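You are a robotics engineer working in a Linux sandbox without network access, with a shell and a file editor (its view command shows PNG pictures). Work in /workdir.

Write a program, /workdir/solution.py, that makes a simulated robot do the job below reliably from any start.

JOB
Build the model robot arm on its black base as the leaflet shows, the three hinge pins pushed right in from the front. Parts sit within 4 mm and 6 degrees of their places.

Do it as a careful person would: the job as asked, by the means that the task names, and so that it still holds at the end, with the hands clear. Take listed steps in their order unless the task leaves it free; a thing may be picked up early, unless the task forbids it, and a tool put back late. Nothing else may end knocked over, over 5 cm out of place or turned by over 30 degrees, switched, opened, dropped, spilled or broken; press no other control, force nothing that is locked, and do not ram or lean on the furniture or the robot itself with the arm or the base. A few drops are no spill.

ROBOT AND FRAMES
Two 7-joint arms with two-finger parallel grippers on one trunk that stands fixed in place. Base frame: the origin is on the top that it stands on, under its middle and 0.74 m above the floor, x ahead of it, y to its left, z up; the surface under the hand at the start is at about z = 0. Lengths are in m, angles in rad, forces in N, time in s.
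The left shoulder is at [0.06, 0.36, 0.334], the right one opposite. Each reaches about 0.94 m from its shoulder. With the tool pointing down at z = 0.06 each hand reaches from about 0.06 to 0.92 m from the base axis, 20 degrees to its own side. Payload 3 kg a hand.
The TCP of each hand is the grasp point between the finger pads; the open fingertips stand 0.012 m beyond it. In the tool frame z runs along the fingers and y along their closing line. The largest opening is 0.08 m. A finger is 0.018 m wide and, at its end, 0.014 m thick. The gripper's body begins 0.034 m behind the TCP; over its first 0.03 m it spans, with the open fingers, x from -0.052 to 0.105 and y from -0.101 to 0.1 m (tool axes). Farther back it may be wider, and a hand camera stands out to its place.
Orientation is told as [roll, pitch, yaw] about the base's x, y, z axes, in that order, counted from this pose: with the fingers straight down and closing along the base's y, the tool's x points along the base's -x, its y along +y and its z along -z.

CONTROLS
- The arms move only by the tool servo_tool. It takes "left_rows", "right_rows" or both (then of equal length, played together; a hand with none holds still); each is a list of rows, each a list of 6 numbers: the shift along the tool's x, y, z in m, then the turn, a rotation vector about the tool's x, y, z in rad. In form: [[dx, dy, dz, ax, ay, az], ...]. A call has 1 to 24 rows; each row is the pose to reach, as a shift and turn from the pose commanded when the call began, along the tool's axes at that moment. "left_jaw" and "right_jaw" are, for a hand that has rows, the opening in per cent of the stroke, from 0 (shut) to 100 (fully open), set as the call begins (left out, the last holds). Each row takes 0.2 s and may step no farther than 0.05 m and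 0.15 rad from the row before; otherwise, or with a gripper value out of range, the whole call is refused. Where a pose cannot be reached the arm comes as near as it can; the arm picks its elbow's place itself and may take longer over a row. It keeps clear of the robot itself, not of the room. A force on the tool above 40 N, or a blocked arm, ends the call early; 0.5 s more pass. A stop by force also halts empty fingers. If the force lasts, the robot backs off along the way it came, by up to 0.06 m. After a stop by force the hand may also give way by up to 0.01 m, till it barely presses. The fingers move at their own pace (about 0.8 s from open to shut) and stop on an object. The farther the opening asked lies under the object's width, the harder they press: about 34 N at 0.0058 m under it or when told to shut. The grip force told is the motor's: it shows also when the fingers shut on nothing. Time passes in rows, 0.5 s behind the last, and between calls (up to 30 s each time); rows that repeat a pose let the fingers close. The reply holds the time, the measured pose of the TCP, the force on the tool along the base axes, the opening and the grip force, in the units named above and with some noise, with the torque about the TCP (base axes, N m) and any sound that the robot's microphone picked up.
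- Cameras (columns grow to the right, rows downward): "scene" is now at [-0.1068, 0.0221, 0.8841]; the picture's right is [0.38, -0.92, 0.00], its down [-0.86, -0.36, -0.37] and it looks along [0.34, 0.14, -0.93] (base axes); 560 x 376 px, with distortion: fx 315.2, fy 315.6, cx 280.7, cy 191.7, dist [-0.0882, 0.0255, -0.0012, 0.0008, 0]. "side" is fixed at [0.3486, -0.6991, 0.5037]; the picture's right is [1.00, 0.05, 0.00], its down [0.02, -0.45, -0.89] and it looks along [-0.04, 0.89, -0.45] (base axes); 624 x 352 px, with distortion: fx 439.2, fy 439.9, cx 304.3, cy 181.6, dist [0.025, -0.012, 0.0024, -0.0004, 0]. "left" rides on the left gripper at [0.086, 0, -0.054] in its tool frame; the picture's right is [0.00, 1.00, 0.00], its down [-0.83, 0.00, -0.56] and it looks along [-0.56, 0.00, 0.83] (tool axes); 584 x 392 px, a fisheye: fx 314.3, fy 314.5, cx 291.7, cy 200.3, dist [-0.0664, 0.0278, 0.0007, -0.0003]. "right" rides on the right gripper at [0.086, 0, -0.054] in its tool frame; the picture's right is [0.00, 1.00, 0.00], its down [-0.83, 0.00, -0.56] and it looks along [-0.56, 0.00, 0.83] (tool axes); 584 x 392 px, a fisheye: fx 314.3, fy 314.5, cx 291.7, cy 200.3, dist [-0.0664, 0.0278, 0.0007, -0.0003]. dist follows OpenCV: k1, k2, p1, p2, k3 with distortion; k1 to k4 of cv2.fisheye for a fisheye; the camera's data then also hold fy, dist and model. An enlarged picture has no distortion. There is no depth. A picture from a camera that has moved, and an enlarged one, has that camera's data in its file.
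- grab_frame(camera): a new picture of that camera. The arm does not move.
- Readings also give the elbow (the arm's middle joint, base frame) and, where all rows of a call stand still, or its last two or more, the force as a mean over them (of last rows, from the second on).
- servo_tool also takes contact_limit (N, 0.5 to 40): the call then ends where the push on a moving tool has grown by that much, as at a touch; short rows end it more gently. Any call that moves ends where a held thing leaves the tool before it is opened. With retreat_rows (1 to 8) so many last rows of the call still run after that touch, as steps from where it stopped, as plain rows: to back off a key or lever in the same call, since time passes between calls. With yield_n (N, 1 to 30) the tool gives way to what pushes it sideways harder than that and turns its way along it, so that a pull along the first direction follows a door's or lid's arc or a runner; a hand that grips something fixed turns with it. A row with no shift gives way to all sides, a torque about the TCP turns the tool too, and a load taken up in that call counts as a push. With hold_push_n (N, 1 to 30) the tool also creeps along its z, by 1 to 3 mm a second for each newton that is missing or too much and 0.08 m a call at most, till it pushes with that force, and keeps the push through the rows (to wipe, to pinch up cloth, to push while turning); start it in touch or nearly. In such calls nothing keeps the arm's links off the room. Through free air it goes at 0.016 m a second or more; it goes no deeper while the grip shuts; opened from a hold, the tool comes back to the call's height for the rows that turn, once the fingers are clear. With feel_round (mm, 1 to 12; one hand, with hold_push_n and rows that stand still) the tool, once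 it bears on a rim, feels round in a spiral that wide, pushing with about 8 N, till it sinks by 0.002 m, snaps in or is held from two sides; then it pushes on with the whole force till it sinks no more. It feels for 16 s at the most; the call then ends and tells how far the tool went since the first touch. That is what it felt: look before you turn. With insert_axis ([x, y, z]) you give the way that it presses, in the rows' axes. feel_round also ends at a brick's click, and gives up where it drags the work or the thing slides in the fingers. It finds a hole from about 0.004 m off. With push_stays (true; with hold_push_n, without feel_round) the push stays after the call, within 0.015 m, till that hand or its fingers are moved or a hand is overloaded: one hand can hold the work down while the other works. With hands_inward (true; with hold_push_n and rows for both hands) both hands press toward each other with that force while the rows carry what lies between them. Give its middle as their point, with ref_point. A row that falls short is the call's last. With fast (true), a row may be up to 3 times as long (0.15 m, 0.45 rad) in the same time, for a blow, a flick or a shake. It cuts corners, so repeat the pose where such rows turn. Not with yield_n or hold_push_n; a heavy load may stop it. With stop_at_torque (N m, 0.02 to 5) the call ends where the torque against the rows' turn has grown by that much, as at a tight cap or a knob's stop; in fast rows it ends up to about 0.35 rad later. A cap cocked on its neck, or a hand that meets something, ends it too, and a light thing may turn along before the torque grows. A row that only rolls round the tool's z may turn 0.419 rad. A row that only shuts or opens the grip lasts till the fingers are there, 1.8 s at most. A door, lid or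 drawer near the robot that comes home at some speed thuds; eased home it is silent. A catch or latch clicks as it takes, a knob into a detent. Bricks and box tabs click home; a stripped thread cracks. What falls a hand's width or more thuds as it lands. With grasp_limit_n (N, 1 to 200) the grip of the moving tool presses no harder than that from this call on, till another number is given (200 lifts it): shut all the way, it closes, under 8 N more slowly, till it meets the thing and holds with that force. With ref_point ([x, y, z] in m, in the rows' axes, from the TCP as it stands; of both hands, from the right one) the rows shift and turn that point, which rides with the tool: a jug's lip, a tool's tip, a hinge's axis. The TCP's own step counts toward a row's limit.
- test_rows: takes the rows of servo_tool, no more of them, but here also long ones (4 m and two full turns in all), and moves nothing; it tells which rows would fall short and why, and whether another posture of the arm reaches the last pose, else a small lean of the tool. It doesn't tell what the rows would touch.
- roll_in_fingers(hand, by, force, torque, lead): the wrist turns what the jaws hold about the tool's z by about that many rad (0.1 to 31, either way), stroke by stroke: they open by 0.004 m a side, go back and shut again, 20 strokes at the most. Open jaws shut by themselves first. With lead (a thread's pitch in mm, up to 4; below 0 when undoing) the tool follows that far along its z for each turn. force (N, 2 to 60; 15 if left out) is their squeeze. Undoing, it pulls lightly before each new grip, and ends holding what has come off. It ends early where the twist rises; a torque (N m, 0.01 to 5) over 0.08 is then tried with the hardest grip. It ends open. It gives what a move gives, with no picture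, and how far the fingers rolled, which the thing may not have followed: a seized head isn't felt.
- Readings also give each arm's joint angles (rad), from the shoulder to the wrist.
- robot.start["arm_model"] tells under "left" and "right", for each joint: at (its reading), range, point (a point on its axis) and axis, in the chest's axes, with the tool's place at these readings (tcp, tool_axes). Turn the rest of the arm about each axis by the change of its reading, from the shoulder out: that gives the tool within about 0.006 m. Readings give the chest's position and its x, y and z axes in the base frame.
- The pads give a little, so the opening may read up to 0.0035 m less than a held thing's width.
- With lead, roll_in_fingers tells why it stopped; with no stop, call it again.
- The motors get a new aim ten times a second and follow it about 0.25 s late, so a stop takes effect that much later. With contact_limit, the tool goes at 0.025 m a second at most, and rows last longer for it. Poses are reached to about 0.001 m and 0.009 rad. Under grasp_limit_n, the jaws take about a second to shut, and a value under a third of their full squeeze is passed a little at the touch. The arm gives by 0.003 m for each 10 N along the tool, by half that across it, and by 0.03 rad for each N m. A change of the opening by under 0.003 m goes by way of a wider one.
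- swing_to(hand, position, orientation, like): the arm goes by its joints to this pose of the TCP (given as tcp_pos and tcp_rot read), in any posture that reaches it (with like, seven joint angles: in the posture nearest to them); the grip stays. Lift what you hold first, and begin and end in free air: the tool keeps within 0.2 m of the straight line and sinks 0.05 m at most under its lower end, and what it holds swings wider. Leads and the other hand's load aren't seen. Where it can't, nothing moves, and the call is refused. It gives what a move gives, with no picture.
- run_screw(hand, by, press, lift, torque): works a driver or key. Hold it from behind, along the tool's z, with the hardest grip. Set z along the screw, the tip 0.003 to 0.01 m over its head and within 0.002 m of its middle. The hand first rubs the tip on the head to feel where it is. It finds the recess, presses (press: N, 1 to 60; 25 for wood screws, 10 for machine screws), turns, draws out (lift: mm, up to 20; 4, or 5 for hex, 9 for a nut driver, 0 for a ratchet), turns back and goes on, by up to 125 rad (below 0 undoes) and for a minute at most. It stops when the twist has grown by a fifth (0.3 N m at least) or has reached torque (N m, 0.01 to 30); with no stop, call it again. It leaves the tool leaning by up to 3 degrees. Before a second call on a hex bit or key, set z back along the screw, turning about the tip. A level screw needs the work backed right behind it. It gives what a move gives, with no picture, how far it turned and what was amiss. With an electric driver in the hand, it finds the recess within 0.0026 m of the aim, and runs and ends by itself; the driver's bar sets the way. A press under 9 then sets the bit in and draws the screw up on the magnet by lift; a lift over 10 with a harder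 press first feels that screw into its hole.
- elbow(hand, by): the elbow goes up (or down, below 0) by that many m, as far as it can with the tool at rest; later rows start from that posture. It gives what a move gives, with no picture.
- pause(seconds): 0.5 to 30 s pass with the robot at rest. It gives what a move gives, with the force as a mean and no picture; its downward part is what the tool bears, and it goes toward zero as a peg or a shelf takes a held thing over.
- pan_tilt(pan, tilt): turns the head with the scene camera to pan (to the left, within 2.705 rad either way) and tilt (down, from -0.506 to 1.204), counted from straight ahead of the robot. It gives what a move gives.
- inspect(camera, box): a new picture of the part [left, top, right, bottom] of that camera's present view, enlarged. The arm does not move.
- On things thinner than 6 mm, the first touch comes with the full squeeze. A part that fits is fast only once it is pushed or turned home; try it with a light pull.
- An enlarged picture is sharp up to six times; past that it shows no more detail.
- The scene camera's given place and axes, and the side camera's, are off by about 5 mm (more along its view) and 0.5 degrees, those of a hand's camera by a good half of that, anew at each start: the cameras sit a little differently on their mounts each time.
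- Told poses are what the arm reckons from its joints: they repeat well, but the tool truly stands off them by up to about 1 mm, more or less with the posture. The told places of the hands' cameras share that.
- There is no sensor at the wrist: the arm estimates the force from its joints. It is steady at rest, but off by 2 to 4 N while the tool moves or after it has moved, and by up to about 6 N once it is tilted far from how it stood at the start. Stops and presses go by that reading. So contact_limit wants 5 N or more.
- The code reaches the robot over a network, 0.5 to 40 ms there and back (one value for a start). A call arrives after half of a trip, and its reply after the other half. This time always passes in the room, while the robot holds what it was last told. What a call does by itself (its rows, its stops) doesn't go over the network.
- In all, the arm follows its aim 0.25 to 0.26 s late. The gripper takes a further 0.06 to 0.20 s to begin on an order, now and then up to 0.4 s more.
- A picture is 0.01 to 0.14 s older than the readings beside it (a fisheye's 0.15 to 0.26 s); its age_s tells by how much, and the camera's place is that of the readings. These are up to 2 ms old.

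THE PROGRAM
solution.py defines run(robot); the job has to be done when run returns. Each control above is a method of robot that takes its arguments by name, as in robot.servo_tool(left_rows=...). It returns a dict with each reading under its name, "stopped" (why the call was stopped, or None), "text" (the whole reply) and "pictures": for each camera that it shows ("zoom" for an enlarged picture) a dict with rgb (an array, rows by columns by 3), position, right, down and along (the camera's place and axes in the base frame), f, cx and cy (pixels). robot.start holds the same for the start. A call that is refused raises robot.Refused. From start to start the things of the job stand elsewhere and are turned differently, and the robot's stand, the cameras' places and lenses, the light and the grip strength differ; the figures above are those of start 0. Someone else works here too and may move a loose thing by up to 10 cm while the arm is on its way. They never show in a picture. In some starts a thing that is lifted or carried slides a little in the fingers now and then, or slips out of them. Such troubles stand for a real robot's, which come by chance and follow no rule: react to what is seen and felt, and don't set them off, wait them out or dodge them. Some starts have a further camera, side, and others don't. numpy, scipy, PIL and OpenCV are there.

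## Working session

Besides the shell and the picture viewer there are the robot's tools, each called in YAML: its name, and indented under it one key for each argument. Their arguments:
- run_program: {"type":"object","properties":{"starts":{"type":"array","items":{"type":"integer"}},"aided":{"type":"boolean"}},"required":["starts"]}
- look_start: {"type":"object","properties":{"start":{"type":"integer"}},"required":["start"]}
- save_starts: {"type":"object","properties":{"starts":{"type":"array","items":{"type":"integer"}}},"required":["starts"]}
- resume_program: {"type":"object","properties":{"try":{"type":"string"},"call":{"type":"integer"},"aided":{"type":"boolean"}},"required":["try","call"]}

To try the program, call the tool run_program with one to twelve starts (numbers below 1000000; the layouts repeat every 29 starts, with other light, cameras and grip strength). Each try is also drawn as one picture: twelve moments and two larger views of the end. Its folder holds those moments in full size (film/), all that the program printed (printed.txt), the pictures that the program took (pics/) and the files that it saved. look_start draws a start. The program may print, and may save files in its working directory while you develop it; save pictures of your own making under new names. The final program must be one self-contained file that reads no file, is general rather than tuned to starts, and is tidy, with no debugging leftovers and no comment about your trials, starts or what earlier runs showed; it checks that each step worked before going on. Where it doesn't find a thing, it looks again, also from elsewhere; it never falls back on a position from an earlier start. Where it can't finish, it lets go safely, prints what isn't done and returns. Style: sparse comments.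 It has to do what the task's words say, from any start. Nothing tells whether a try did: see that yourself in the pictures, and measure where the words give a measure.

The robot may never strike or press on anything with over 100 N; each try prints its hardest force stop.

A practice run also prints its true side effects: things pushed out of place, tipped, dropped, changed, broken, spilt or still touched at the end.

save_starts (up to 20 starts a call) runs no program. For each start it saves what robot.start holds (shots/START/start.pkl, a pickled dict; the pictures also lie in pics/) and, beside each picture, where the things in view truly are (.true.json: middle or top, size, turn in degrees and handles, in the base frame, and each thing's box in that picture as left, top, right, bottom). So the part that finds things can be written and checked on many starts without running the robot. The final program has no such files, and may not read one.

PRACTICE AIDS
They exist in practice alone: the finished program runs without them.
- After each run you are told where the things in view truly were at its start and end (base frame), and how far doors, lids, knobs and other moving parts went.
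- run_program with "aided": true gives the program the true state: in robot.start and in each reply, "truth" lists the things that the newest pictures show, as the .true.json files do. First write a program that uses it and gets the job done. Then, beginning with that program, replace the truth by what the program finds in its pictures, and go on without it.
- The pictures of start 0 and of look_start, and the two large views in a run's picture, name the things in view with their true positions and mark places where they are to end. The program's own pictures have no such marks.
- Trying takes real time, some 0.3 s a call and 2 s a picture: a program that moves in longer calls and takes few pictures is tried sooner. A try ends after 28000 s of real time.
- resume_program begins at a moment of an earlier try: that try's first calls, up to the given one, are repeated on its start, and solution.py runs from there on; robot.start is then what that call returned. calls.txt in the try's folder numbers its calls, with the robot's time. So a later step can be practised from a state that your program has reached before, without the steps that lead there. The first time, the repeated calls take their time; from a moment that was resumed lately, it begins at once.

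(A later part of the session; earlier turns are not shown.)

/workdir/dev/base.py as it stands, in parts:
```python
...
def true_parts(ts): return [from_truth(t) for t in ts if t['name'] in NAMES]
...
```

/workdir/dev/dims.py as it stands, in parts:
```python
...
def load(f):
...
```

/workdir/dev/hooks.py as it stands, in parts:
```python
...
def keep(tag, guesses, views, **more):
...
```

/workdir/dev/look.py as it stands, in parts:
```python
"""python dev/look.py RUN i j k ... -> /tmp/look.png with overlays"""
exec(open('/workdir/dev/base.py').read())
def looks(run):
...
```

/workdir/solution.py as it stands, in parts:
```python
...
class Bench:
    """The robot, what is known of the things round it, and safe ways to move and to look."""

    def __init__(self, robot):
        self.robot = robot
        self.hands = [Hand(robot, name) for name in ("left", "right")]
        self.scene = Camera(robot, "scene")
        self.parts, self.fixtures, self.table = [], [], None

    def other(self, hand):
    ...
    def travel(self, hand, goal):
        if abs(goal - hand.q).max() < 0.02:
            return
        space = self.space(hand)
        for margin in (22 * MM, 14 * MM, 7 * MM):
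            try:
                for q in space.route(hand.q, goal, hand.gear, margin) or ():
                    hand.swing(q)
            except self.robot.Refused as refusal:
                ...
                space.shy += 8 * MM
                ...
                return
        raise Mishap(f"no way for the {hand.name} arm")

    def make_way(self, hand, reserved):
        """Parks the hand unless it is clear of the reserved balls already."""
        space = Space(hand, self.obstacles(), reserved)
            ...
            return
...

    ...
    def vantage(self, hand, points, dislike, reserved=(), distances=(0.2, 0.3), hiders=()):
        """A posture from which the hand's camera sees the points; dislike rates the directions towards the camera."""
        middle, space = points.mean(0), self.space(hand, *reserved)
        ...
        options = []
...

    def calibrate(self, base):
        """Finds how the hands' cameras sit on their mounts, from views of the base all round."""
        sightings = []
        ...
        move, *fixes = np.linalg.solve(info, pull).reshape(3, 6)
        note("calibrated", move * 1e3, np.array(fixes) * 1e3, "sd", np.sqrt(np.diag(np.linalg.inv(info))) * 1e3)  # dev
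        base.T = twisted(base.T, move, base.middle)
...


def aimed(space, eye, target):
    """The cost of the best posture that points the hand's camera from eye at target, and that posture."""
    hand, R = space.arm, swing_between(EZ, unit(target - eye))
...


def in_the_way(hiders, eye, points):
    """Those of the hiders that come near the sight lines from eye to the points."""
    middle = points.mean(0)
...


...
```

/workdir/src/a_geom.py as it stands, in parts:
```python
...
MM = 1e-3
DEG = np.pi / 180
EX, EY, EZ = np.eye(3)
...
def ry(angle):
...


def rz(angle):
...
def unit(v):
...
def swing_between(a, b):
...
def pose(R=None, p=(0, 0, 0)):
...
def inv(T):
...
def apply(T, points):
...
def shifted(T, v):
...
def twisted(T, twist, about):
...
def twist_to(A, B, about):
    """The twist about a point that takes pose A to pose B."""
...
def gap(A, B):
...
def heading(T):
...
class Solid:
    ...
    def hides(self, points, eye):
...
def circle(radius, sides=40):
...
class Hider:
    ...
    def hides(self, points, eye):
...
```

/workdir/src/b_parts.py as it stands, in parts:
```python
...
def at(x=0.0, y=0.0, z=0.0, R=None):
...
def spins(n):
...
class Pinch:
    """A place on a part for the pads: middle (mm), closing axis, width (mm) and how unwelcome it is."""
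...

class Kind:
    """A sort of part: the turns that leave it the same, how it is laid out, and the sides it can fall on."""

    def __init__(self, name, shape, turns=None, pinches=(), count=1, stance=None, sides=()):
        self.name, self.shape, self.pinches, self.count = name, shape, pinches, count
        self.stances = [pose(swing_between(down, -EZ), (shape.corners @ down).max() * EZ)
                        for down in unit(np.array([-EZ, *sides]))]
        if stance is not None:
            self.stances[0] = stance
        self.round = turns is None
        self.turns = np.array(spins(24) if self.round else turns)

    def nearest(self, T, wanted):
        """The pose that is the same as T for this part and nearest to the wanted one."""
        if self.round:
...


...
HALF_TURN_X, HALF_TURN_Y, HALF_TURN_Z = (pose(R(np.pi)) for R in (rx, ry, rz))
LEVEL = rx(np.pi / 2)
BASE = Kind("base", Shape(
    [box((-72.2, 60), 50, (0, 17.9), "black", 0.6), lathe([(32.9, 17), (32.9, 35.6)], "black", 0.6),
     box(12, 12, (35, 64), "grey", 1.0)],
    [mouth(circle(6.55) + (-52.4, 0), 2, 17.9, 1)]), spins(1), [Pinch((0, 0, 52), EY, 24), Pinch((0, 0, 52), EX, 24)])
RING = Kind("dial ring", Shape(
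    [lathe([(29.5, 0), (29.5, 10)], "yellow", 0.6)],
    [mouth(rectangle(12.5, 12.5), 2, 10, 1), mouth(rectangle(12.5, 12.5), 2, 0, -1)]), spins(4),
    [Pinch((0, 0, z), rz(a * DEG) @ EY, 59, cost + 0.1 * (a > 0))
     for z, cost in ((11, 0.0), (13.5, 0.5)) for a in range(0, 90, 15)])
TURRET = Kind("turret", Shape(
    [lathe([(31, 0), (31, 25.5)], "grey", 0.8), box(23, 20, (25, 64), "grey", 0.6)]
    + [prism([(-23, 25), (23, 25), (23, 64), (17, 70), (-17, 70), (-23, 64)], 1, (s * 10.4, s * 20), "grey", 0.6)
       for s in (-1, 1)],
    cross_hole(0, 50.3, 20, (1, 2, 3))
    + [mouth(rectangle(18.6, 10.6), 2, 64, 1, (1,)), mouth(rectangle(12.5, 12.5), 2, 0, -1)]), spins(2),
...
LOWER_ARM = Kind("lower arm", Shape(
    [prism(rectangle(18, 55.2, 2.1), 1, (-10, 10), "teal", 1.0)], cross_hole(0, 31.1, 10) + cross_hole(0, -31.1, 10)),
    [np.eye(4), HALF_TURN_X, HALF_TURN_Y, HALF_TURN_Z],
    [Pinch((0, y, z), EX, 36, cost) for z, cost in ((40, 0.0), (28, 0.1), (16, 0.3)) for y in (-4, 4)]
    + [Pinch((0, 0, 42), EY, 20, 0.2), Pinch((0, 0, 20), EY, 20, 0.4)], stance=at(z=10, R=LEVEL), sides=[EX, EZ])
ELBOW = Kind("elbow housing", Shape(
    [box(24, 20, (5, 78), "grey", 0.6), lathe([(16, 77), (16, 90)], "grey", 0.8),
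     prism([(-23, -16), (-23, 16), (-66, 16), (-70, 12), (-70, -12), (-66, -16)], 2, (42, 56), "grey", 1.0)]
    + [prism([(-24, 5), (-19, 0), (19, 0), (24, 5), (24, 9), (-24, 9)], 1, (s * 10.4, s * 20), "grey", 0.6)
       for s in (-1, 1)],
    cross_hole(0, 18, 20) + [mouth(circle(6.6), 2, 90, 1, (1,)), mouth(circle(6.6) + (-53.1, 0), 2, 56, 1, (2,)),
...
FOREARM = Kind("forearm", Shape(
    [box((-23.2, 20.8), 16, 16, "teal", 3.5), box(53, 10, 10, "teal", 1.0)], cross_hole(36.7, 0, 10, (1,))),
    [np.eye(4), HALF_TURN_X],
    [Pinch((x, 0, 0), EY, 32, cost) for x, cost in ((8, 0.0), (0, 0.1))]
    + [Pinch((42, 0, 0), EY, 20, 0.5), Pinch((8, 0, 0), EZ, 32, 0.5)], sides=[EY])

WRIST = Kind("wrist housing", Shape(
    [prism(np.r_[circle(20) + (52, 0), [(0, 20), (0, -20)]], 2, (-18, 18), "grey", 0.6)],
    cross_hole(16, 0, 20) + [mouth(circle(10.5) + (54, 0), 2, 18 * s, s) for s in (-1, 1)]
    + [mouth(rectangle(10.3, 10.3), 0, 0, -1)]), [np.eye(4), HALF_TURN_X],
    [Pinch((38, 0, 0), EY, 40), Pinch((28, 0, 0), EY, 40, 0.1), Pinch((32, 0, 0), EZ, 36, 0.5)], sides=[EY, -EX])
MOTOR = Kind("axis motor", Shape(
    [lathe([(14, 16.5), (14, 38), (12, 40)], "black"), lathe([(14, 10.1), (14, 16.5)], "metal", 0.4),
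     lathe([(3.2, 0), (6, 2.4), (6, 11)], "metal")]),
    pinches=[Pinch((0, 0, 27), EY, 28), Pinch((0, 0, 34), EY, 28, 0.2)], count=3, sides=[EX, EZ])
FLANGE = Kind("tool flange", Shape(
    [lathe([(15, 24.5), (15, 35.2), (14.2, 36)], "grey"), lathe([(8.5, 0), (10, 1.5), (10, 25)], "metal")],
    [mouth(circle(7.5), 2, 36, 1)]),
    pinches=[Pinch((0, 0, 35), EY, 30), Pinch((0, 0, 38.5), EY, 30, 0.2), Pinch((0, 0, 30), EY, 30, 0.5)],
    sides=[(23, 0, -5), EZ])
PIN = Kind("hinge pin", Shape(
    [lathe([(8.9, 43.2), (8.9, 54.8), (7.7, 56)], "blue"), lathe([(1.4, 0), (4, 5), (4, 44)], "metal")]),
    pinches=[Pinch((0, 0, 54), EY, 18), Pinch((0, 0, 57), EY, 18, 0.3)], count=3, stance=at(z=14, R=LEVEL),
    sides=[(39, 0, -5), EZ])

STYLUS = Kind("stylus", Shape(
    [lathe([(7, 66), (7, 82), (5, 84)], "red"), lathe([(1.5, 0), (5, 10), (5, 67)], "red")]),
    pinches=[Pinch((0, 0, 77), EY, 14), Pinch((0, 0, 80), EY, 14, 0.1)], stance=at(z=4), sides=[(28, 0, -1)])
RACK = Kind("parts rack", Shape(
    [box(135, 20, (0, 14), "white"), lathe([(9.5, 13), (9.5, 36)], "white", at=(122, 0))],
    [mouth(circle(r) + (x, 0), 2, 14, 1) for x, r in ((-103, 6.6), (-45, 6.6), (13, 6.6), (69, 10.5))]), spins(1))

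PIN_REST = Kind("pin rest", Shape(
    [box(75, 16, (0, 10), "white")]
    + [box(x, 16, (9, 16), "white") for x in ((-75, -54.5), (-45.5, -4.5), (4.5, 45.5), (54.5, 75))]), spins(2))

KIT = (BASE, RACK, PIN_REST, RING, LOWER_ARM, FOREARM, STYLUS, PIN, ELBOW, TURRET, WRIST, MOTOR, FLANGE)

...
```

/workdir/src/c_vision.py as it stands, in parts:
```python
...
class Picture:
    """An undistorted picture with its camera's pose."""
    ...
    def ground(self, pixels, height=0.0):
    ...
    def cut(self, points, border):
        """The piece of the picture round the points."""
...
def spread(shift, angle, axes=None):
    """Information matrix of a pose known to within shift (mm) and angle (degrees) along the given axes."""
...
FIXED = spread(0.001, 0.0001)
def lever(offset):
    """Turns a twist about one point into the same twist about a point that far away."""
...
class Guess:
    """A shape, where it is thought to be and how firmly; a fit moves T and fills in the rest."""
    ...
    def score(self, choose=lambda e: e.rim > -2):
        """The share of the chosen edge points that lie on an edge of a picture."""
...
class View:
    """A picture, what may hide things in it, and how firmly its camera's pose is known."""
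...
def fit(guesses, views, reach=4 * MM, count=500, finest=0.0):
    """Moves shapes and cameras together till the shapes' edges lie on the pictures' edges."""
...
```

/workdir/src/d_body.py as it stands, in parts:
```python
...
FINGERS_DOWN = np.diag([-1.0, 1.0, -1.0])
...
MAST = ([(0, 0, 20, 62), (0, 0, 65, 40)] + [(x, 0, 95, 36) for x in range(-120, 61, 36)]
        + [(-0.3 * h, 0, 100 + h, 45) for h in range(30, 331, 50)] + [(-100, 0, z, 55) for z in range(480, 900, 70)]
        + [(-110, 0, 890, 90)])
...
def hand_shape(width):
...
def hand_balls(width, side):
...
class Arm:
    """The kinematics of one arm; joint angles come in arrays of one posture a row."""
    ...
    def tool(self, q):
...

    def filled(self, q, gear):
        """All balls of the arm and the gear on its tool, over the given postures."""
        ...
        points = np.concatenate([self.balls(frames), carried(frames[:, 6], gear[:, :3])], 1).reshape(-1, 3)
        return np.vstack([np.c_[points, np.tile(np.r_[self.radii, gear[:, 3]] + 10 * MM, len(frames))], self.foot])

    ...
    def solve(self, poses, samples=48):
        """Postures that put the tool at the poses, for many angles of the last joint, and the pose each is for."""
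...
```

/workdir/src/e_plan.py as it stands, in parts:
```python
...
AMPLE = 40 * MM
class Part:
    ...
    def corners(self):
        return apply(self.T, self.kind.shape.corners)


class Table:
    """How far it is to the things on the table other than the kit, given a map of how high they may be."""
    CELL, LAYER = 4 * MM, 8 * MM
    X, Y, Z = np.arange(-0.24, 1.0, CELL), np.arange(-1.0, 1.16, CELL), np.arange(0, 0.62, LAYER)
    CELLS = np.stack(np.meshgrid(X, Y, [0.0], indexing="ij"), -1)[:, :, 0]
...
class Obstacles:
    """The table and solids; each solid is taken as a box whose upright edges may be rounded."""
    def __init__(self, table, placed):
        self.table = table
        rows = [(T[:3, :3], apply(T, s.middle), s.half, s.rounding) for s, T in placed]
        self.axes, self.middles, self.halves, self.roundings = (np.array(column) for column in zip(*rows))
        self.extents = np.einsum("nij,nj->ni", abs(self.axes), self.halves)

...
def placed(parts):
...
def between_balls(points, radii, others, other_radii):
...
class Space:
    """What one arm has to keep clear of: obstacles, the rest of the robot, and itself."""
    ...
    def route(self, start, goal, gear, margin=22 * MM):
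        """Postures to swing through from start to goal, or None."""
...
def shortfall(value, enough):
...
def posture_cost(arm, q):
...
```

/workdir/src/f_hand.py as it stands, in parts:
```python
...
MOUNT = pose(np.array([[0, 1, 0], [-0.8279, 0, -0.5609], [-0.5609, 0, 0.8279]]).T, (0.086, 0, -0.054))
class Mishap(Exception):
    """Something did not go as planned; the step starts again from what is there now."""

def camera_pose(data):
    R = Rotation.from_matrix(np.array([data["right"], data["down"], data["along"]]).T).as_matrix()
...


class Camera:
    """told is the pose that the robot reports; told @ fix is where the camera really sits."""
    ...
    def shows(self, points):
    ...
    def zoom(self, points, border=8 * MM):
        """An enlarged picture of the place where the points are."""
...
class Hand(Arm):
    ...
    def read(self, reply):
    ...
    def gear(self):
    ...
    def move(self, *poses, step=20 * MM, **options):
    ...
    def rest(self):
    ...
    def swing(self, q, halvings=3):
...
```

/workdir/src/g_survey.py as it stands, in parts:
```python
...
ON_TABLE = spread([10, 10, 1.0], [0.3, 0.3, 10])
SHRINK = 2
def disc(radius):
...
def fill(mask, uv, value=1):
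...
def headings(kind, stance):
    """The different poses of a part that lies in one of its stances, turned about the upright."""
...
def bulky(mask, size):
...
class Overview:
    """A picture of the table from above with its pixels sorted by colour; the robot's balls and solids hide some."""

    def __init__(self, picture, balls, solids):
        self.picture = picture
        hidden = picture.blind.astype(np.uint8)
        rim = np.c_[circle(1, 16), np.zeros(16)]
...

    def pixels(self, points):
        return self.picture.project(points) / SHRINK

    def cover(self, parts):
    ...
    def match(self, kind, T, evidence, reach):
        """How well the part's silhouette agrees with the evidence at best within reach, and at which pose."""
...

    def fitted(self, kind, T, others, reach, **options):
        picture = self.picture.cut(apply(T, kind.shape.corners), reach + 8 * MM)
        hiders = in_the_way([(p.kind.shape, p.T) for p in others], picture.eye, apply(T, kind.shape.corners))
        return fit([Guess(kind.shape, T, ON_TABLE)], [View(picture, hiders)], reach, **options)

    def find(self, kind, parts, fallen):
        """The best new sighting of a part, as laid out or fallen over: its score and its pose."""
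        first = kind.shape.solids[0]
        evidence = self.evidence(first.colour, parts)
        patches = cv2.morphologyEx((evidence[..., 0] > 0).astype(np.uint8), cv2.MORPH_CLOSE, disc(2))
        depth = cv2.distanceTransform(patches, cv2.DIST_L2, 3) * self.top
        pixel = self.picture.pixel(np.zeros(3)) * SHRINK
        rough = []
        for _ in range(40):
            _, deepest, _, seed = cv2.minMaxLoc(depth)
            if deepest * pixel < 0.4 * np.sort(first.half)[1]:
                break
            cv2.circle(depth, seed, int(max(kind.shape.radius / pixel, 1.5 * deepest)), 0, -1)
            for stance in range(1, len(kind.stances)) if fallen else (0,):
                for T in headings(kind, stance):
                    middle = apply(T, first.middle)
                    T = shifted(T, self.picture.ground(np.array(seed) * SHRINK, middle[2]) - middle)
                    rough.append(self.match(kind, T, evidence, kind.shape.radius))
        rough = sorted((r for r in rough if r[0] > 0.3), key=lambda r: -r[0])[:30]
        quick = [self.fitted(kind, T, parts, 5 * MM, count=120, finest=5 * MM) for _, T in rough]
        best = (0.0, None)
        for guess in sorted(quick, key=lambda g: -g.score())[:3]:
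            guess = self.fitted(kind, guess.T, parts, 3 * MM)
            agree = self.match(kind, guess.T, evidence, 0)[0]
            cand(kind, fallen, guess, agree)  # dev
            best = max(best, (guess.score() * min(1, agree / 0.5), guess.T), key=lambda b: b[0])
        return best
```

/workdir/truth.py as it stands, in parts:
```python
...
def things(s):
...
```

View /tmp/a.png

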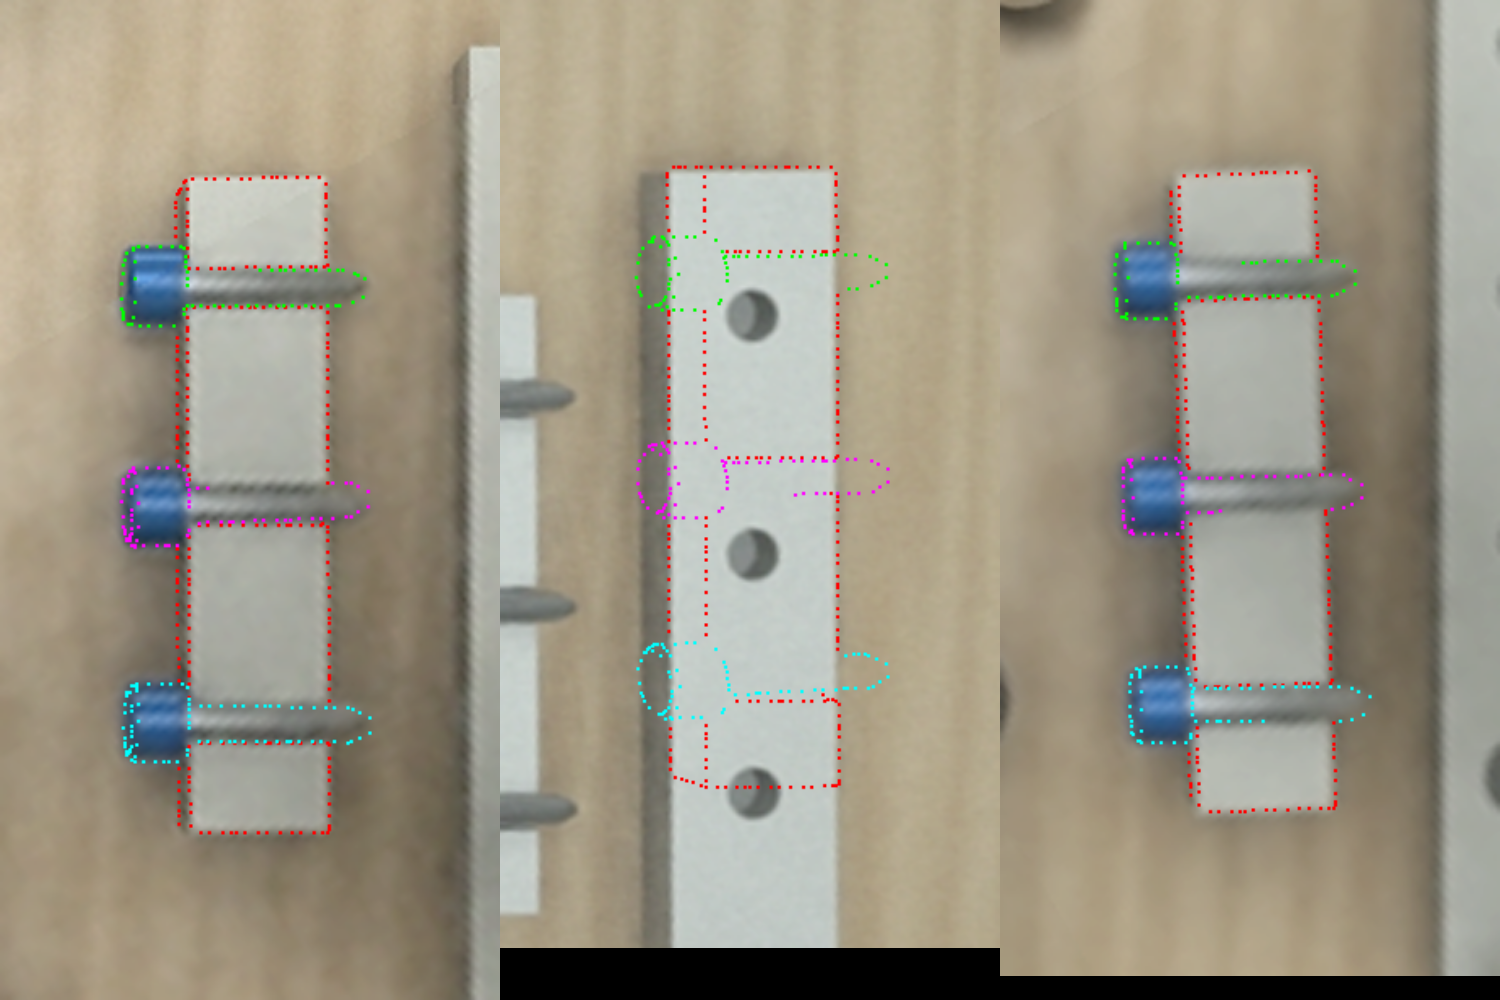

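```bash
cd /workdir && export OMP_NUM_THREADS=1 OPENBLAS_NUM_THREADS=1 && python - <<'E'
p='/workdir/src/b_parts.py'; s=open(p).read()
a=s.index("class Kind:"); b=s.index("    def nearest")
s=s[:a]+'''class Kind:
    """A sort of part: the turns that leave it the same, how it may lie, and the slots it has for other parts."""

    def __init__(self, name, shape, turns=None, pinches=(), count=1, stance=None, sides=(), slots=(), twins=()):
        self.name, self.shape, self.pinches, self.count, self.slots = name, shape, pinches, count, slots
        self.stances = [pose(swing_between(down, -EZ), (shape.corners @ down).max() * EZ)
                        for down in unit(np.array([-EZ, *sides]))]
        if stance is not None:
            self.stances[0] = stance
        self.round = turns is None
        self.turns = np.array(spins(24) if self.round else turns)
        self.twins = [np.eye(4), *twins]

'''+s[b:]
s=s.replace('''Pinch((8, 0, 0), EZ, 32, 0.5)], sides=[EY])''','''Pinch((8, 0, 0), EZ, 32, 0.5)], sides=[EY], twins=[HALF_TURN_Z])''')
s=s.replace('''count=3, stance=at(z=14, R=LEVEL),
    sides=[(39, 0, -5), EZ])''','''count=3, stance=at(z=14, R=LEVEL),
    sides=[(39, 0, -5), EZ])''')
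s=s.replace('''(69, 10.5))]), spins(1))''','''(69, 10.5))]), spins(1),
    slots=[(STYLUS, at(122, 0, 4))])''')
s=s.replace('''(54.5, 75))]), spins(2))''','''(54.5, 75))]), spins(2),
    slots=[(PIN, S @ at(x, 25.6, 14, LEVEL)) for x in (-50, 0, 50) for S in spins(2)])''')
open(p,'w').write(s)

p='/workdir/src/g_survey.py'; s=open(p).read()
a=s.index("    def fitted(self")
s=s[:a]+'''    def fitted(self, kind, T, others, reach, **options):
        corners = apply(T, kind.shape.corners)
        picture = self.picture.cut(corners, reach + 8 * MM)
        hiders = [(p.kind.shape, p.T) for p in others] + [(k.shape, T @ slot) for k, slot in kind.slots]
        return fit([Guess(kind.shape, T, ON_TABLE)], [View(picture, in_the_way(hiders, picture.eye, corners))], reach, **options)

    def belief(self, kind, guess, evidence):
        """From 0 to 1, how well edges and colours bear a fitted part out; few edges count for less."""
        edges = (guess.score() * guess.seen + 0.45 * 12) / (guess.seen + 12)
        return edges * np.clip(self.match(kind, guess.T, evidence, 0)[0] / 0.5, 0, 1)

    def find(self, kind, parts, fallen, refuted):
        """The best new sighting of a part, as laid out or fallen over: its belief and its pose."""
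        first = kind.shape.solids[0]
        evidence = self.evidence(first.colour, parts)
        patches = cv2.morphologyEx((evidence[..., 0] > 0).astype(np.uint8), cv2.MORPH_CLOSE, disc(2))
        depth = cv2.distanceTransform(patches, cv2.DIST_L2, 3) * self.top
        pixel = self.picture.pixel(np.zeros(3)) * SHRINK
        rough = []
        for _ in range(40):
            _, deepest, _, seed = cv2.minMaxLoc(depth)
            if deepest * pixel < 0.4 * np.sort(first.half)[1]:
                break
            cv2.circle(depth, seed, int(max(kind.shape.radius / pixel, 1.5 * deepest)), 0, -1)
            for stance in range(1, len(kind.stances)) if fallen else (0,):
                for T in headings(kind, stance):
                    middle = apply(T, first.middle)
                    T = shifted(T, self.picture.ground(np.array(seed) * SHRINK, middle[2]) - middle)
                    rough.append(self.match(kind, T, evidence, kind.shape.radius))
        rough = sorted((r for r in rough if r[0] > 0.3), key=lambda r: -r[0])[:30]
        rough += [self.match(kind, p.T @ slot, evidence, 0) for p in parts for k, slot in p.kind.slots if k is kind and not fallen]
        quick = [self.fitted(kind, T, parts, 5 * MM, count=120, finest=5 * MM) for agree, T in rough if agree > 0.3]
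        quick = [g for g in quick if not any(p.same(kind, g.T) for p in parts + refuted)]
        close = [self.fitted(kind, g.T, parts, 3 * MM) for g in sorted(quick, key=lambda g: -g.score())[:3]]
        return max([(self.belief(kind, g, evidence), g.T) for g in close] + [(0.0, None)], key=lambda b: b[0])

    def misses(self, part, others):
        """Whether the picture shows that a part is no longer where it was."""
        points = apply(part.T, part.kind.shape.points[::20])
        if self.picture.shows(points).mean() < 0.6:
            return False
        guess = self.fitted(part.kind, part.T, others, 4 * MM)
        alone = self.fitted(part.kind, part.T, [], 4 * MM, finest=4 * MM)
        evidence = self.evidence(part.kind.shape.solids[0].colour, others)
        note("   still", part.kind.name, guess.seen, alone.seen, self.belief(part.kind, guess, evidence))  # dev
        return guess.seen > 0.5 * alone.seen and self.belief(part.kind, guess, evidence) < 0.55

    def under_cells(self, mask, level=0.0):
        uv = self.pixels(Table.CELLS + level * EZ).astype(np.float32)
        return cv2.remap(mask.astype(np.uint8), uv[..., 0], uv[..., 1], cv2.INTER_NEAREST) > 0


def heights(sights, parts, small):
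    """How high things other than the parts may stand on each cell of the table; small ones no higher than small."""
    x, y = Table.CELLS[..., 0], Table.CELLS[..., 1]
    height, seen, wood = np.full(x.shape, small), np.zeros(x.shape, bool), np.zeros(x.shape, bool)
    for sight in sights:
        bare = bulky(sight.wood, 3)
        clear = bare | (cv2.dilate(sight.cover(parts).astype(np.uint8), disc(2)) > 0)
        clear = ~bulky(~clear, 3) & sight.seen
        seen |= sight.under_cells(sight.seen)
        wood |= sight.under_cells(bare)
        for level in Table.LEVELS[Table.LEVELS < small]:
            free = sight.under_cells(clear, level)
            height[free] = np.minimum(height[free], level)
    wood = bulky(wood, 9)
    aside = np.maximum(y - y[wood].max(), y[wood].min() - y)
    # a wide thing on the table is a leaflet, which leans back from its front edge
    boards = bulky((height > 0) & seen & (aside < 0) & (x < x[wood].max()), 25)
    behind = cv2.dilate(np.cumsum(boards, axis=0).astype(np.float32), np.ones((1, 21))) * Table.CELL
    height[~seen] = np.where(x > 0.34, 0.275, 0.016)[~seen]
    height = np.where(boards | (height > 0) & (behind > 0), np.maximum(height, np.minimum(1.9 * behind, 0.275)), height)
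    height[aside > 0] = np.maximum(height, np.where((x > 0.34) & (aside > 0.06), 0.48, 0.14))[aside > 0]
    height[x > x[wood].max() - 5 * MM] = 1.5
    return height
'''
open(p,'w').write(s)
p='/workdir/src/e_plan.py'; s=open(p).read()
s=s.replace('''        return apply(self.T, self.kind.shape.corners)

''','''        return apply(self.T, self.kind.shape.corners)

    def same(self, kind, T):
        shift, angle = gap(self.T, kind.nearest(T, self.T))
        return kind is self.kind and shift < 10 * MM and angle < 20 * DEG

''',1)
open(p,'w').write(s)
E
cat > src/h_bench.py <<'E'


# ---------------------------------------------------------------- moving about the bench

PARKED = np.array([0, -0.3, 0, 1.8, 0, 1.64, 0])
HAND_CAMERA, OTHER_CAMERA, SCENE_CAMERA = spread(0.4, 0.08), spread(0.8, 0.12), spread(6, 0.5)
LOOKOUTS = ((0.24, 0.6, 0.62), (0.2, -0.15, 0.5), (0.42, 0.2, 0.55), (0.1, 0.15, 0.5), (0.42, -0.35, 0.55),
            (0.05, 0.7, 0.55), (0.05, -0.6, 0.55))


class Bench:
    """The robot, what is known of the things round it, and safe ways to move and to look."""

    def __init__(self, robot):
        self.robot = robot
        self.hands = [Hand(robot, name) for name in ("left", "right")]
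        self.scene = Camera(robot, "scene")
        self.parts, self.refuted = [], []
        x, y = Table.CELLS[..., 0], Table.CELLS[..., 1]
        self.table = Table(np.where(x > 0.4, 0.27, 0.1))

    def other(self, hand):
        return self.hands[hand is self.hands[0]]

    def standing(self, *without):
        return [p for p in self.parts if p not in without and not any(p is hand.held for hand in self.hands)]

    def space(self, hand, *reserved):
        other = self.other(hand)
        return Space(hand, Obstacles(self.table, placed(self.standing())),
                     np.vstack([other.filled(other.q, other.gear), *reserved]))

    def travel(self, hand, goal):
        if abs(goal - hand.q).max() < 0.02:
            return
        space = self.space(hand)
        for margin in (22 * MM, 14 * MM, 7 * MM):
            try:
                for q in space.route(hand.q, goal, hand.gear, margin) or ():
                    hand.swing(q)
            except self.robot.Refused as refusal:
                note("refused", refusal, hand.name, hand.q.round(3).tolist(), q.round(3).tolist(), self.other(hand).q.round(3).tolist(), hand.held and (hand.held.kind.name, hand.grip.T.round(4).tolist()))  # dev
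                space.shy += 8 * MM
            if gap(hand.T, hand.tool(goal))[0] < 10 * MM and abs(goal - hand.q).max() < 0.5:
                return
        raise Mishap(f"no way for the {hand.name} arm")

    def make_way(self, hand, reserved):
        """Parks the hand unless it is clear of the reserved balls already."""
        space = Space(hand, Obstacles(self.table, placed(self.standing())), reserved)
        if space.room(hand.q, hand.gear, True)[0, 10:].min() > 30 * MM:
            return
        q = np.array([PARKED + [turn, lean, 0, lean, 0, 0, 0]
                      for turn in np.arange(-1.8, 1.9, 0.2) for lean in (-0.3, 0, 0.3)])
        room = self.space(hand, reserved).room(q, hand.gear)
        costs = 5 * shortfall(room[:, 10:].min(1), AMPLE) + 5 * shortfall(room.min(1), 20 * MM) + 0.2 * abs(q - hand.q).sum(1)
        self.travel(hand, q[costs.argmin()])

    def hiders(self, *without):
        return ([(p.kind.shape, p.T) for p in self.parts if p not in without]
                + [(hand_shape(h.grip.width if h.held else h.width), h.T) for h in self.hands])

    def view(self, camera, points, parts, prior=HAND_CAMERA):
        picture = camera.zoom(points)
        return View(picture, in_the_way(self.hiders(*parts), picture.eye, points), prior)

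    def vantage(self, hand, points, dislike, reserved=(), distances=(0.2, 0.3), hiders=()):
        """A posture from which the hand's camera sees the points; dislike rates the directions towards the camera."""
        middle, space = points.mean(0), self.space(hand, *reserved)
        ways = np.array([rz(a) @ ry(-e) @ EX for e in np.arange(10, 90, 15) * DEG
                         for a in np.linspace(0, 2 * np.pi, int(24 * np.cos(e)) + 2)[1:]])
        blockers = np.vstack([space.others, hand.column])
        options = []
        for way, cost in zip(ways, dislike(ways)):
            for k, distance in enumerate(distances if cost < np.inf else ()):
                eye = middle + distance * way
                sight = np.linspace(eye, middle, 14)[:-2]
                if between_balls(sight, 0, blockers[:, :3], blockers[:, 3]).min() > 0 and self.table.room(*sight.T).min() > 5 * MM:
                    hidden = np.any([shape.hides(apply(inv(T), points), apply(inv(T), eye))
                                     for shape, T in in_the_way(hiders, eye, points)] + [np.zeros(len(points))], axis=0)
                    options.append((cost + 0.15 * k + 3 * hidden.mean(), eye))
        best = (np.inf, None)
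        for cost, eye in sorted(options, key=lambda option: option[0]):
            if cost + 0.4 > best[0]:
                break
            extra, q = aimed(space, eye, middle)
            best = min(best, (cost + extra, q), key=lambda b: b[0])
        return best

    def sight(self, camera, low, high):
        balls, solids = [np.array(MAST[:-7]) * MM], []
        for hand in self.hands:
            own = hand.camera is camera
            balls.append(hand.filled(hand.q, hand.gear[:0 if own else None], 0.0))
            solids += [apply(hand.T, solid.corners) for solid in hand_shape(hand.width).solids if own]
        return Overview(camera, camera.overview(low, high), np.vstack(balls), solids)

    def sights(self):
        """Overviews of the table, one after another, from more and more places."""
        for hand in self.hands:
            self.travel(hand, PARKED)
        self.scene.turn(0.2, 1.17)
        yield self.sight(self.scene, (-0.08, -0.7), (0.88, 0.92))
        for x, y, z in LOOKOUTS:
            hand = self.hands[y < 0.1]
            eye = np.array([x + 0.04, y, z])
            self.make_way(self.other(hand), np.array([[*eye, 0.18]]))
            q = aimed(self.space(hand), eye, np.array([x, y, 0]))[1]
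            if q is not None:
                self.travel(hand, q)
                hand.rest()
                yield self.sight(hand.camera, (max(x - 0.4, -0.2), y - 0.4), (x + 0.4, y + 0.4))

    def lacking(self, kinds=KIT):
        return [kind for kind in kinds if sum(p.kind is kind for p in self.parts) < kind.count]

    def search(self, sights, least, kinds=KIT):
        """Adds the lacking parts that the sights show, the surest first."""
        hope = 0.86
        leads = {(kind, sight, fallen): (hope - 0.06 * fallen, None, None)
                 for kind in kinds for sight in sights for fallen in range(min(len(kind.stances), 2))}
        while lacking := self.lacking(kinds):
            kind, sight, fallen = key = max((key for key in leads if key[0] in lacking), key=lambda key: leads[key][0])
            belief, T, known = leads[key]
            if belief < least:
                return
            if known != len(self.parts):
                belief, T = sight.find(kind, self.parts, fallen, self.refuted)
                leads[key] = belief - 0.06 * fallen, T, len(self.parts)
                continue
            note("  found", kind.name, sight.camera.name, fallen, belief, apply(T, kind.shape.middle), heading(T) / DEG)  # dev
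            self.parts.append(Part(kind, T))
            leads.update({(k, s, 0): (hope, None, None) for k, _ in kind.slots for s in sights})

    def first_survey(self):
        for hand in self.hands:
            hand.move(shifted(hand.aim, 0.15 * EZ), step=40 * MM)
        more = self.sights()
        sights = [next(more)]
        self.table = Table(heights(sights, [], 0.1))
        sights += itertools.islice(more, 2)
        self.search(sights, 0.65, [BASE])
        if self.lacking([BASE]):
            sights += more
            self.search(sights, 0.6, [BASE])
        if self.lacking([BASE]):
            raise Unfinished("the base is not to be seen")
        base = self.parts[0]
        self.table = Table(heights(sights, [base], 0.1))
        self.calibrate(base)
        for sight in sights:
            sight.realign()
        self.match_up(sights[:1], 14 * MM)
        self.search(sights, 0.72)
        self.match_up(sights, 5 * MM)
        self.complete(sights, more)
        self.table = Table(heights(sights, self.parts, 0.06))
        keep_survey(self, sights)  # dev

    def match_up(self, sights, reach):
        """Fits all parts in all sights together, which also tells how the scene camera sits."""
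        guesses = [Guess(p.kind.shape, p.T, spread(0.3, 0.1) if p.kind is BASE else ON_TABLE) for p in self.parts]
        views = [View(s.picture, prior=SCENE_CAMERA if s.camera is self.scene else OTHER_CAMERA) for s in sights]
        fit(guesses, views, reach, 250)
        note("matched", [round(g.score(), 2) for g in guesses], [twist_to(v.start, v.picture.T, v.about) * 1e3 for v in views])  # dev
        for part, guess in zip(self.parts, guesses):
            part.T = guess.T
        self.scene.fix = inv(self.scene.told) @ views[0].picture.T @ inv(views[0].start) @ self.scene.told @ self.scene.fix
        sights[0].realign()

    def complete(self, sights, more):
        """Looks from more places while parts are lacking, and at last takes less sure sightings too."""
        while self.lacking(PARTS) and (sight := next(more, None)):
            self.forget_moved(sight)
            sights.append(sight)
            self.search([sight], 0.72)
        self.search(sights, 0.58)

    def forget_moved(self, sight):
        for part in [p for p in self.parts if p.kind in PARTS]:
            if sight.misses(part, self.standing(part)):
                note("  gone", part.kind.name)  # dev
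                self.parts.remove(part)

    def survey(self):
        """Finds out what has moved, and where to."""
        more = self.sights()
        sights = [next(more)]
        self.forget_moved(sights[0])
        self.search(sights, 0.72, PARTS)
        self.complete(sights, more)
        keep_survey(self, sights)  # dev

    def calibrate(self, base):
        """Finds how the hands' cameras sit on their mounts, from views of the base all round."""
        sightings = []
        for hand in self.hands:
            self.make_way(self.other(hand), hand.filled(hand.solve(pose(FINGERS_DOWN, base.middle + 0.2 * EZ))[0][::4], hand.gear))
            space, used = self.space(hand), []
            tools = [pose(rz(yaw) @ ry(-tilt) @ FINGERS_DOWN) for yaw in np.arange(24) * np.pi / 12 for tilt in (-0.5, -0.1, 0.4)]
            tools = np.array([shifted(T, base.middle - apply(T @ MOUNT, 0.2 * EZ)) for T in tools])
            q, index = hand.solve(tools, 16)
            usable = space.room(q, hand.gear).min(1) > 20 * MM
            q, R = q[usable], tools[index[usable], :3, :3]
            for _ in range(4):
                novelty = np.min([np.linalg.norm(R - S, axis=(1, 2)) for S in used] + [np.full(len(q), 2.0)], axis=0)
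                k = np.argmin(posture_cost(hand, q) + 0.04 * abs(q - hand.q).sum(1) - novelty)
                used.append(R[k])
                self.travel(hand, q[k])
                hand.rest()
                view = self.view(hand.camera, base.corners, [base], FIXED)
                guess = fit([Guess(BASE.shape, base.T, spread(15, 4), base.middle)], [view], 20 * MM)
                note("calib", hand.name, guess.score(), guess.seen, twist_to(base.T, guess.T, base.middle) * 1e3)  # dev
                keep("calib", [guess], [view], hand=hand.T)  # dev
                if guess.score() > 0.6:
                    sightings.append((hand.camera, view.start, guess))
        cameras = [hand.camera for hand in self.hands]
        info, pull = block_diag(spread([50, 50, 0.5], [0.05, 0.05, 20]), *[spread(4, 0.4)] * 2), np.zeros(18)
        for camera, T, guess in sightings:
            to_world = lever(base.middle - T[:3, 3]) @ np.kron(np.eye(2), T[:3, :3])
            J = np.hstack([np.eye(6)] + [-to_world * (camera is c) for c in cameras])
            weight = np.linalg.inv(np.linalg.inv(guess.info + spread(50, 20)) + np.linalg.inv(spread(0.4, 0.08)))
            info += J.T @ weight @ J
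            pull += J.T @ weight @ twist_to(base.T, guess.T, base.middle)
        move, *fixes = np.linalg.solve(info, pull).reshape(3, 6)
        note("calibrated", move * 1e3, np.array(fixes) * 1e3, "sd", np.sqrt(np.diag(np.linalg.inv(info))) * 1e3)  # dev
        base.T = twisted(base.T, move, base.middle)
        for camera, fix in zip(cameras, fixes):
            camera.fix = camera.fix @ pose(turn(fix[3:]), fix[:3])


def aimed(space, eye, target):
    """The cost of the best posture that points the hand's camera from eye at target, and that posture."""
    hand, R = space.arm, swing_between(EZ, unit(target - eye))
    q = hand.solve([pose(R @ rz(roll), eye) @ inv(MOUNT) for roll in np.arange(12) * np.pi / 6], 12)[0]
    if not len(q):
        return np.inf, None
    room = space.room(q, hand.gear)
    outer = room[:, 10:].min(1)
    costs = posture_cost(hand, q) + 0.05 * abs(q - hand.q).sum(1) + 2 * shortfall(outer, AMPLE)
    costs[(outer < 15 * MM) | (room.min(1) < 0)] = np.inf
    return (costs.min(), q[costs.argmin()]) if costs.min() < np.inf else (np.inf, None)


def in_the_way(hiders, eye, points):
    """Those of the hiders that come near the sight lines from eye to the points."""
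    middle = points.mean(0)
    ray, size, near = middle - eye, np.linalg.norm(points - middle, axis=1).max(), []
    for shape, T in hiders:
        centre = apply(T, shape.middle) - eye
        if np.linalg.norm(centre - np.clip(centre @ ray / (ray @ ray), 0, 1) * ray) < shape.radius + size + 10 * MM:
            near.append((shape, T))
    return near
E
python - <<'E'
p='/workdir/src/g_survey.py'; s=open(p).read()
s=s.replace('''    def __init__(self, picture, balls, solids):
        self.picture = picture
''','''    def __init__(self, camera, picture, balls, solids):
        self.camera, self.picture, self.told = camera, picture, camera.told
        self.in_camera = inv(camera.told @ camera.fix) @ picture.T
''')
s=s.replace('''    def pixels(self, points):
        return self.picture.project''','''    def realign(self):
        self.picture.T = self.told @ self.camera.fix @ self.in_camera

    def pixels(self, points):
        return self.picture.project''')
open(p,'w').write(s)
p='/workdir/src/f_hand.py'; s=open(p).read()
s=s.replace('''    def pixels(self, points):
        lens''','''    def turn(self, pan, tilt):
        self.robot.pan_tilt(pan=pan, tilt=tilt)

    def pixels(self, points):
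        lens''')
s=s.replace('''def camera_pose(''','''class Unfinished(Exception):
    """The job cannot be done."""


def camera_pose(''')
open(p,'w').write(s)
p='/workdir/src/d_body.py'; s=open(p).read()
s=s.replace("def filled(self, q, gear):","def filled(self, q, gear, margin=10 * MM):").replace("np.r_[self.radii, gear[:, 3]] + 10 * MM, len(frames)","np.r_[self.radii, gear[:, 3]] + margin, len(frames)")
open(p,'w').write(s)
p='/workdir/src/b_parts.py'; s=open(p).read()
s=s.replace("KIT = (BASE, RACK, PIN_REST, RING, LOWER_ARM, FOREARM, STYLUS, PIN, ELBOW, TURRET, WRIST, MOTOR, FLANGE)","PARTS = (RING, LOWER_ARM, FOREARM, ELBOW, TURRET, WRIST, MOTOR, FLANGE, STYLUS, PIN)\nKIT = (BASE, RACK, PIN_REST, *PARTS)")
open(p,'w').write(s)
p='/workdir/src/e_plan.py'; s=open(p).read()
s=s.replace('''        rows = [(T[:3, :3], apply(T, s.middle), s.half, s.rounding) for s, T in placed]
        self.axes, self.middles, self.halves, self.roundings = (np.array(column) for column in zip(*rows))
''','''        self.axes = np.reshape([T[:3, :3] for _, T in placed], (-1, 3, 3))
        self.middles = np.reshape([apply(T, solid.middle) for solid, T in placed], (-1, 3))
        self.halves = np.reshape([solid.half for solid, _ in placed], (-1, 3))
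        self.roundings = [solid.rounding for solid, _ in placed]
''')
open(p,'w').write(s)
E
cat > dev/sv.py <<'E'
exec(open('/workdir/dev/base.py').read())
def survey(s):
    d=pickle.load(open(sorted(glob.glob(f'/workdir/runs/02[23]_start{s}/survey.pkl'))[-1],'rb')); out=[]
    for p in d['pics']:
        rgb=cv2.imdecode(p['rgb'],1); P=Picture(rgb,p['T'],p['f'],p['centre']); P.blind=np.unpackbits(p['blind'])[:rgb.shape[0]*rgb.shape[1]].reshape(rgb.shape[:2])>0
        P.name,P.q=p['name'],p['q']; out.append(P)
    return d['start'],out
def note(*a):
    if VERB: print(*[f"{x:.2f}" if isinstance(x,(float,np.floating)) else x for x in a])
VERB=0
class FakeCam:
    def __init__(s,name,T): s.name,s.told,s.fix=name,T,np.eye(4)
def overview(st,P):
    arms=[Arm(st,n) for n in('left','right')]; balls=[np.array(MAST)[:-7]*MM]; solids=[]
    for a,q in zip(arms,P.q):
        own=a.name==P.name
        balls.append(a.filled(q,hand_balls(.08,a.side)[:0 if own else None],0))
        if own: solids=[apply(a.tool(q),s.corners) for s in hand_shape(.08).solids]
    return Overview(FakeCam(P.name,P.T),P,np.vstack(balls),solids)
def err(part,truth):
    c=[t for t in truth if t.kind is part.kind]
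    if not c: return 0,0
    t=min(c,key=lambda t:np.linalg.norm(t.middle-part.middle))
    return np.linalg.norm(t.middle-part.middle)*1e3,gap(part.kind.nearest(part.T,t.T),t.T)[1]/DEG
def map_image(h,parts):
    im=cv2.applyColorMap((np.sqrt(np.minimum(h,.5)/.5)*255).astype(np.uint8),cv2.COLORMAP_TURBO)
    for so,T in placed(parts): fill(im,np.c_[Table.index(*apply(T,so.corners).T[:2])][:,::-1].astype(float),(255,255,255))
    return im[::-1,::-1]
E
cat > dev/t_scan.py <<'E'
exec(open('/workdir/dev/sv.py').read())
ims=[]
for s in map(int,sys.argv[2:]):
    st,ps=survey(s); truth=true_parts(things(s%29)); t0=time.time()
    b=Bench.__new__(Bench); b.parts=[Part(BASE,[t for t in truth if t.kind is BASE][0].T)]; b.refuted=[]
    sights=[overview(st,P) for P in ps]; b.scene=sights[0].camera
    ims.append(map_image(heights(sights[:1],[],.1),[]))
    b.match_up(sights[:1],14*MM); b.search(sights,.72); t1=time.time()-t0
    OTHER_CAMERA=spread(4,.4)
    b.match_up(sights,7*MM); l=[k.name for k in b.lacking()]; b.search(sights,.58)
    ims.append(map_image(heights(sights,b.parts,.06),b.parts))
    print(s,'lack',l,[k.name for k in b.lacking()],*[f'{p.kind.name} {e[0]:.1f}mm {e[1]:.0f}d,' for p in b.parts for e in [err(p,truth)] if e[0]>2.5 or e[1]>2.5],f'{t1:.0f}s {time.time()-t0:.0f}s',flush=True)
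    pickle.dump((heights(sights,b.parts,.06),[(p.kind.name,p.T) for p in b.parts]),open(f'/workdir/dev/map{s%29}.pkl','wb'))
cv2.imwrite(f'/tmp/map{sys.argv[1]}.png',np.vstack([np.hstack(ims[k:k+2]) for k in range(0,len(ims),2)]))
E
(python dev/t_scan.py 0 0 1 2 3 4 6 & python dev/t_scan.py 1 7 8 9 39 51 46; wait)
```

```text
7 lack [] [] parts rack 2.7mm 1d, hinge pin 2.5mm 1d, 14s 15s
0 lack ['hinge pin'] [] forearm 1.0mm 180d, 17s 19s
8 lack ['hinge pin'] [] 14s 16s
1 lack [] [] axis motor 2.8mm 0d, stylus 3.2mm 0d, axis motor 3.0mm 0d, hinge pin 3.3mm 0d, 13s 14s
9 lack ['dial ring', 'hinge pin'] ['dial ring'] 12s 14s
2 lack ['dial ring'] ['dial ring'] wrist housing 2.6mm 0d, axis motor 2.7mm 0d, stylus 3.4mm 0d, 22s 22s
39 lack ['axis motor'] ['axis motor'] turret 2.6mm 1d, 16s 17s
3 lack ['dial ring', 'tool flange'] ['dial ring'] forearm 2.0mm 180d, hinge pin 3.2mm 1d, hinge pin 2.6mm 1d, tool flange 2.7mm 0d, 12s 13s
51 lack [] [] elbow housing 1.5mm 180d, 22s 23s
4 lack [] [] stylus 2.6mm 0d, 21s 22s
6 lack [] [] forearm 2.0mm 180d, axis motor 2.5mm 0d, axis motor 2.8mm 0d, axis motor 2.5mm 0d, 13s 13s
46 lack ['dial ring', 'hinge pin'] ['dial ring'] 26s 29s
```

```bash
cd /workdir && export OMP_NUM_THREADS=1 OPENBLAS_NUM_THREADS=1 && cat > /tmp/v2.py <<'E'
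exec(open('/workdir/dev/sv.py').read())
ims=[]
for s,kind in ((3,RING),(2,RING),(39,MOTOR),(3,FLANGE)):
    st,ps=survey(s); truth=true_parts(things(s%29))
    t=[t for t in truth if t.kind is kind]; t=min(t,key=lambda t:abs(t.T[2,2]))
    print(s,kind.name,t.middle,[ (x['centre'],x['size'],x['yaw'],x['tilt']) for x in things(s%29) if x['name']==kind.name and x['tilt']>5])
    for P in ps[::2]:
        o=overview(st,P); u=o.pixels(t.middle).astype(int); 
        sl=np.s_[max(u[1]-40,0):u[1]+40,max(u[0]-40,0):u[0]+40]
        ev=o.evidence(kind.shape.solids[0].colour,[])
        rgb=P.rgb[::2,::2][sl]
        if rgb.shape[:2]!=(80,80): continue
        col=np.array([(200,160,100),(128,128,128),(0,128,128),(0,0,255),(255,255,0),(255,0,0)])[o.hue[sl]]
        ims.append(np.vstack([rgb,col,np.dstack([ev[sl]*127+128,o.top[sl]*255])]).astype(np.uint8))
        print('  ',P.name,o.find(kind,[],s==39,[])[0], o.match(kind,t.T,ev,.02)[0])
cv2.imwrite('/tmp/a.png',cv2.resize(np.hstack(ims),None,fx=2,fy=2,interpolation=cv2.INTER_NEAREST)[...,::-1])
E
python /tmp/v2.py
```

```text
3 dial ring [0.136 0.09  0.005] []
   scene 0.0 0.6974316835403442
   right 0.0 0.8050038814544678
2 dial ring [0.251 0.047 0.005] []
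   scene 0.0 0.7489051222801208
   right 0.0 0.7230273485183716
39 axis motor [ 0.474 -0.171  0.014] [([0.474, -0.171, 0.014], [0.028, 0.028, 0.04], -78.0, 90)]
   scene 0.6730020880569816 0.3728328347206116
   right 0.6540082841808622 0.36458227038383484
3 tool flange [ 0.482 -0.278  0.018] []
   scene 0.6852141033173427 0.43739110231399536
   right 0.775879119628895 1.7618285302889447e-17
```

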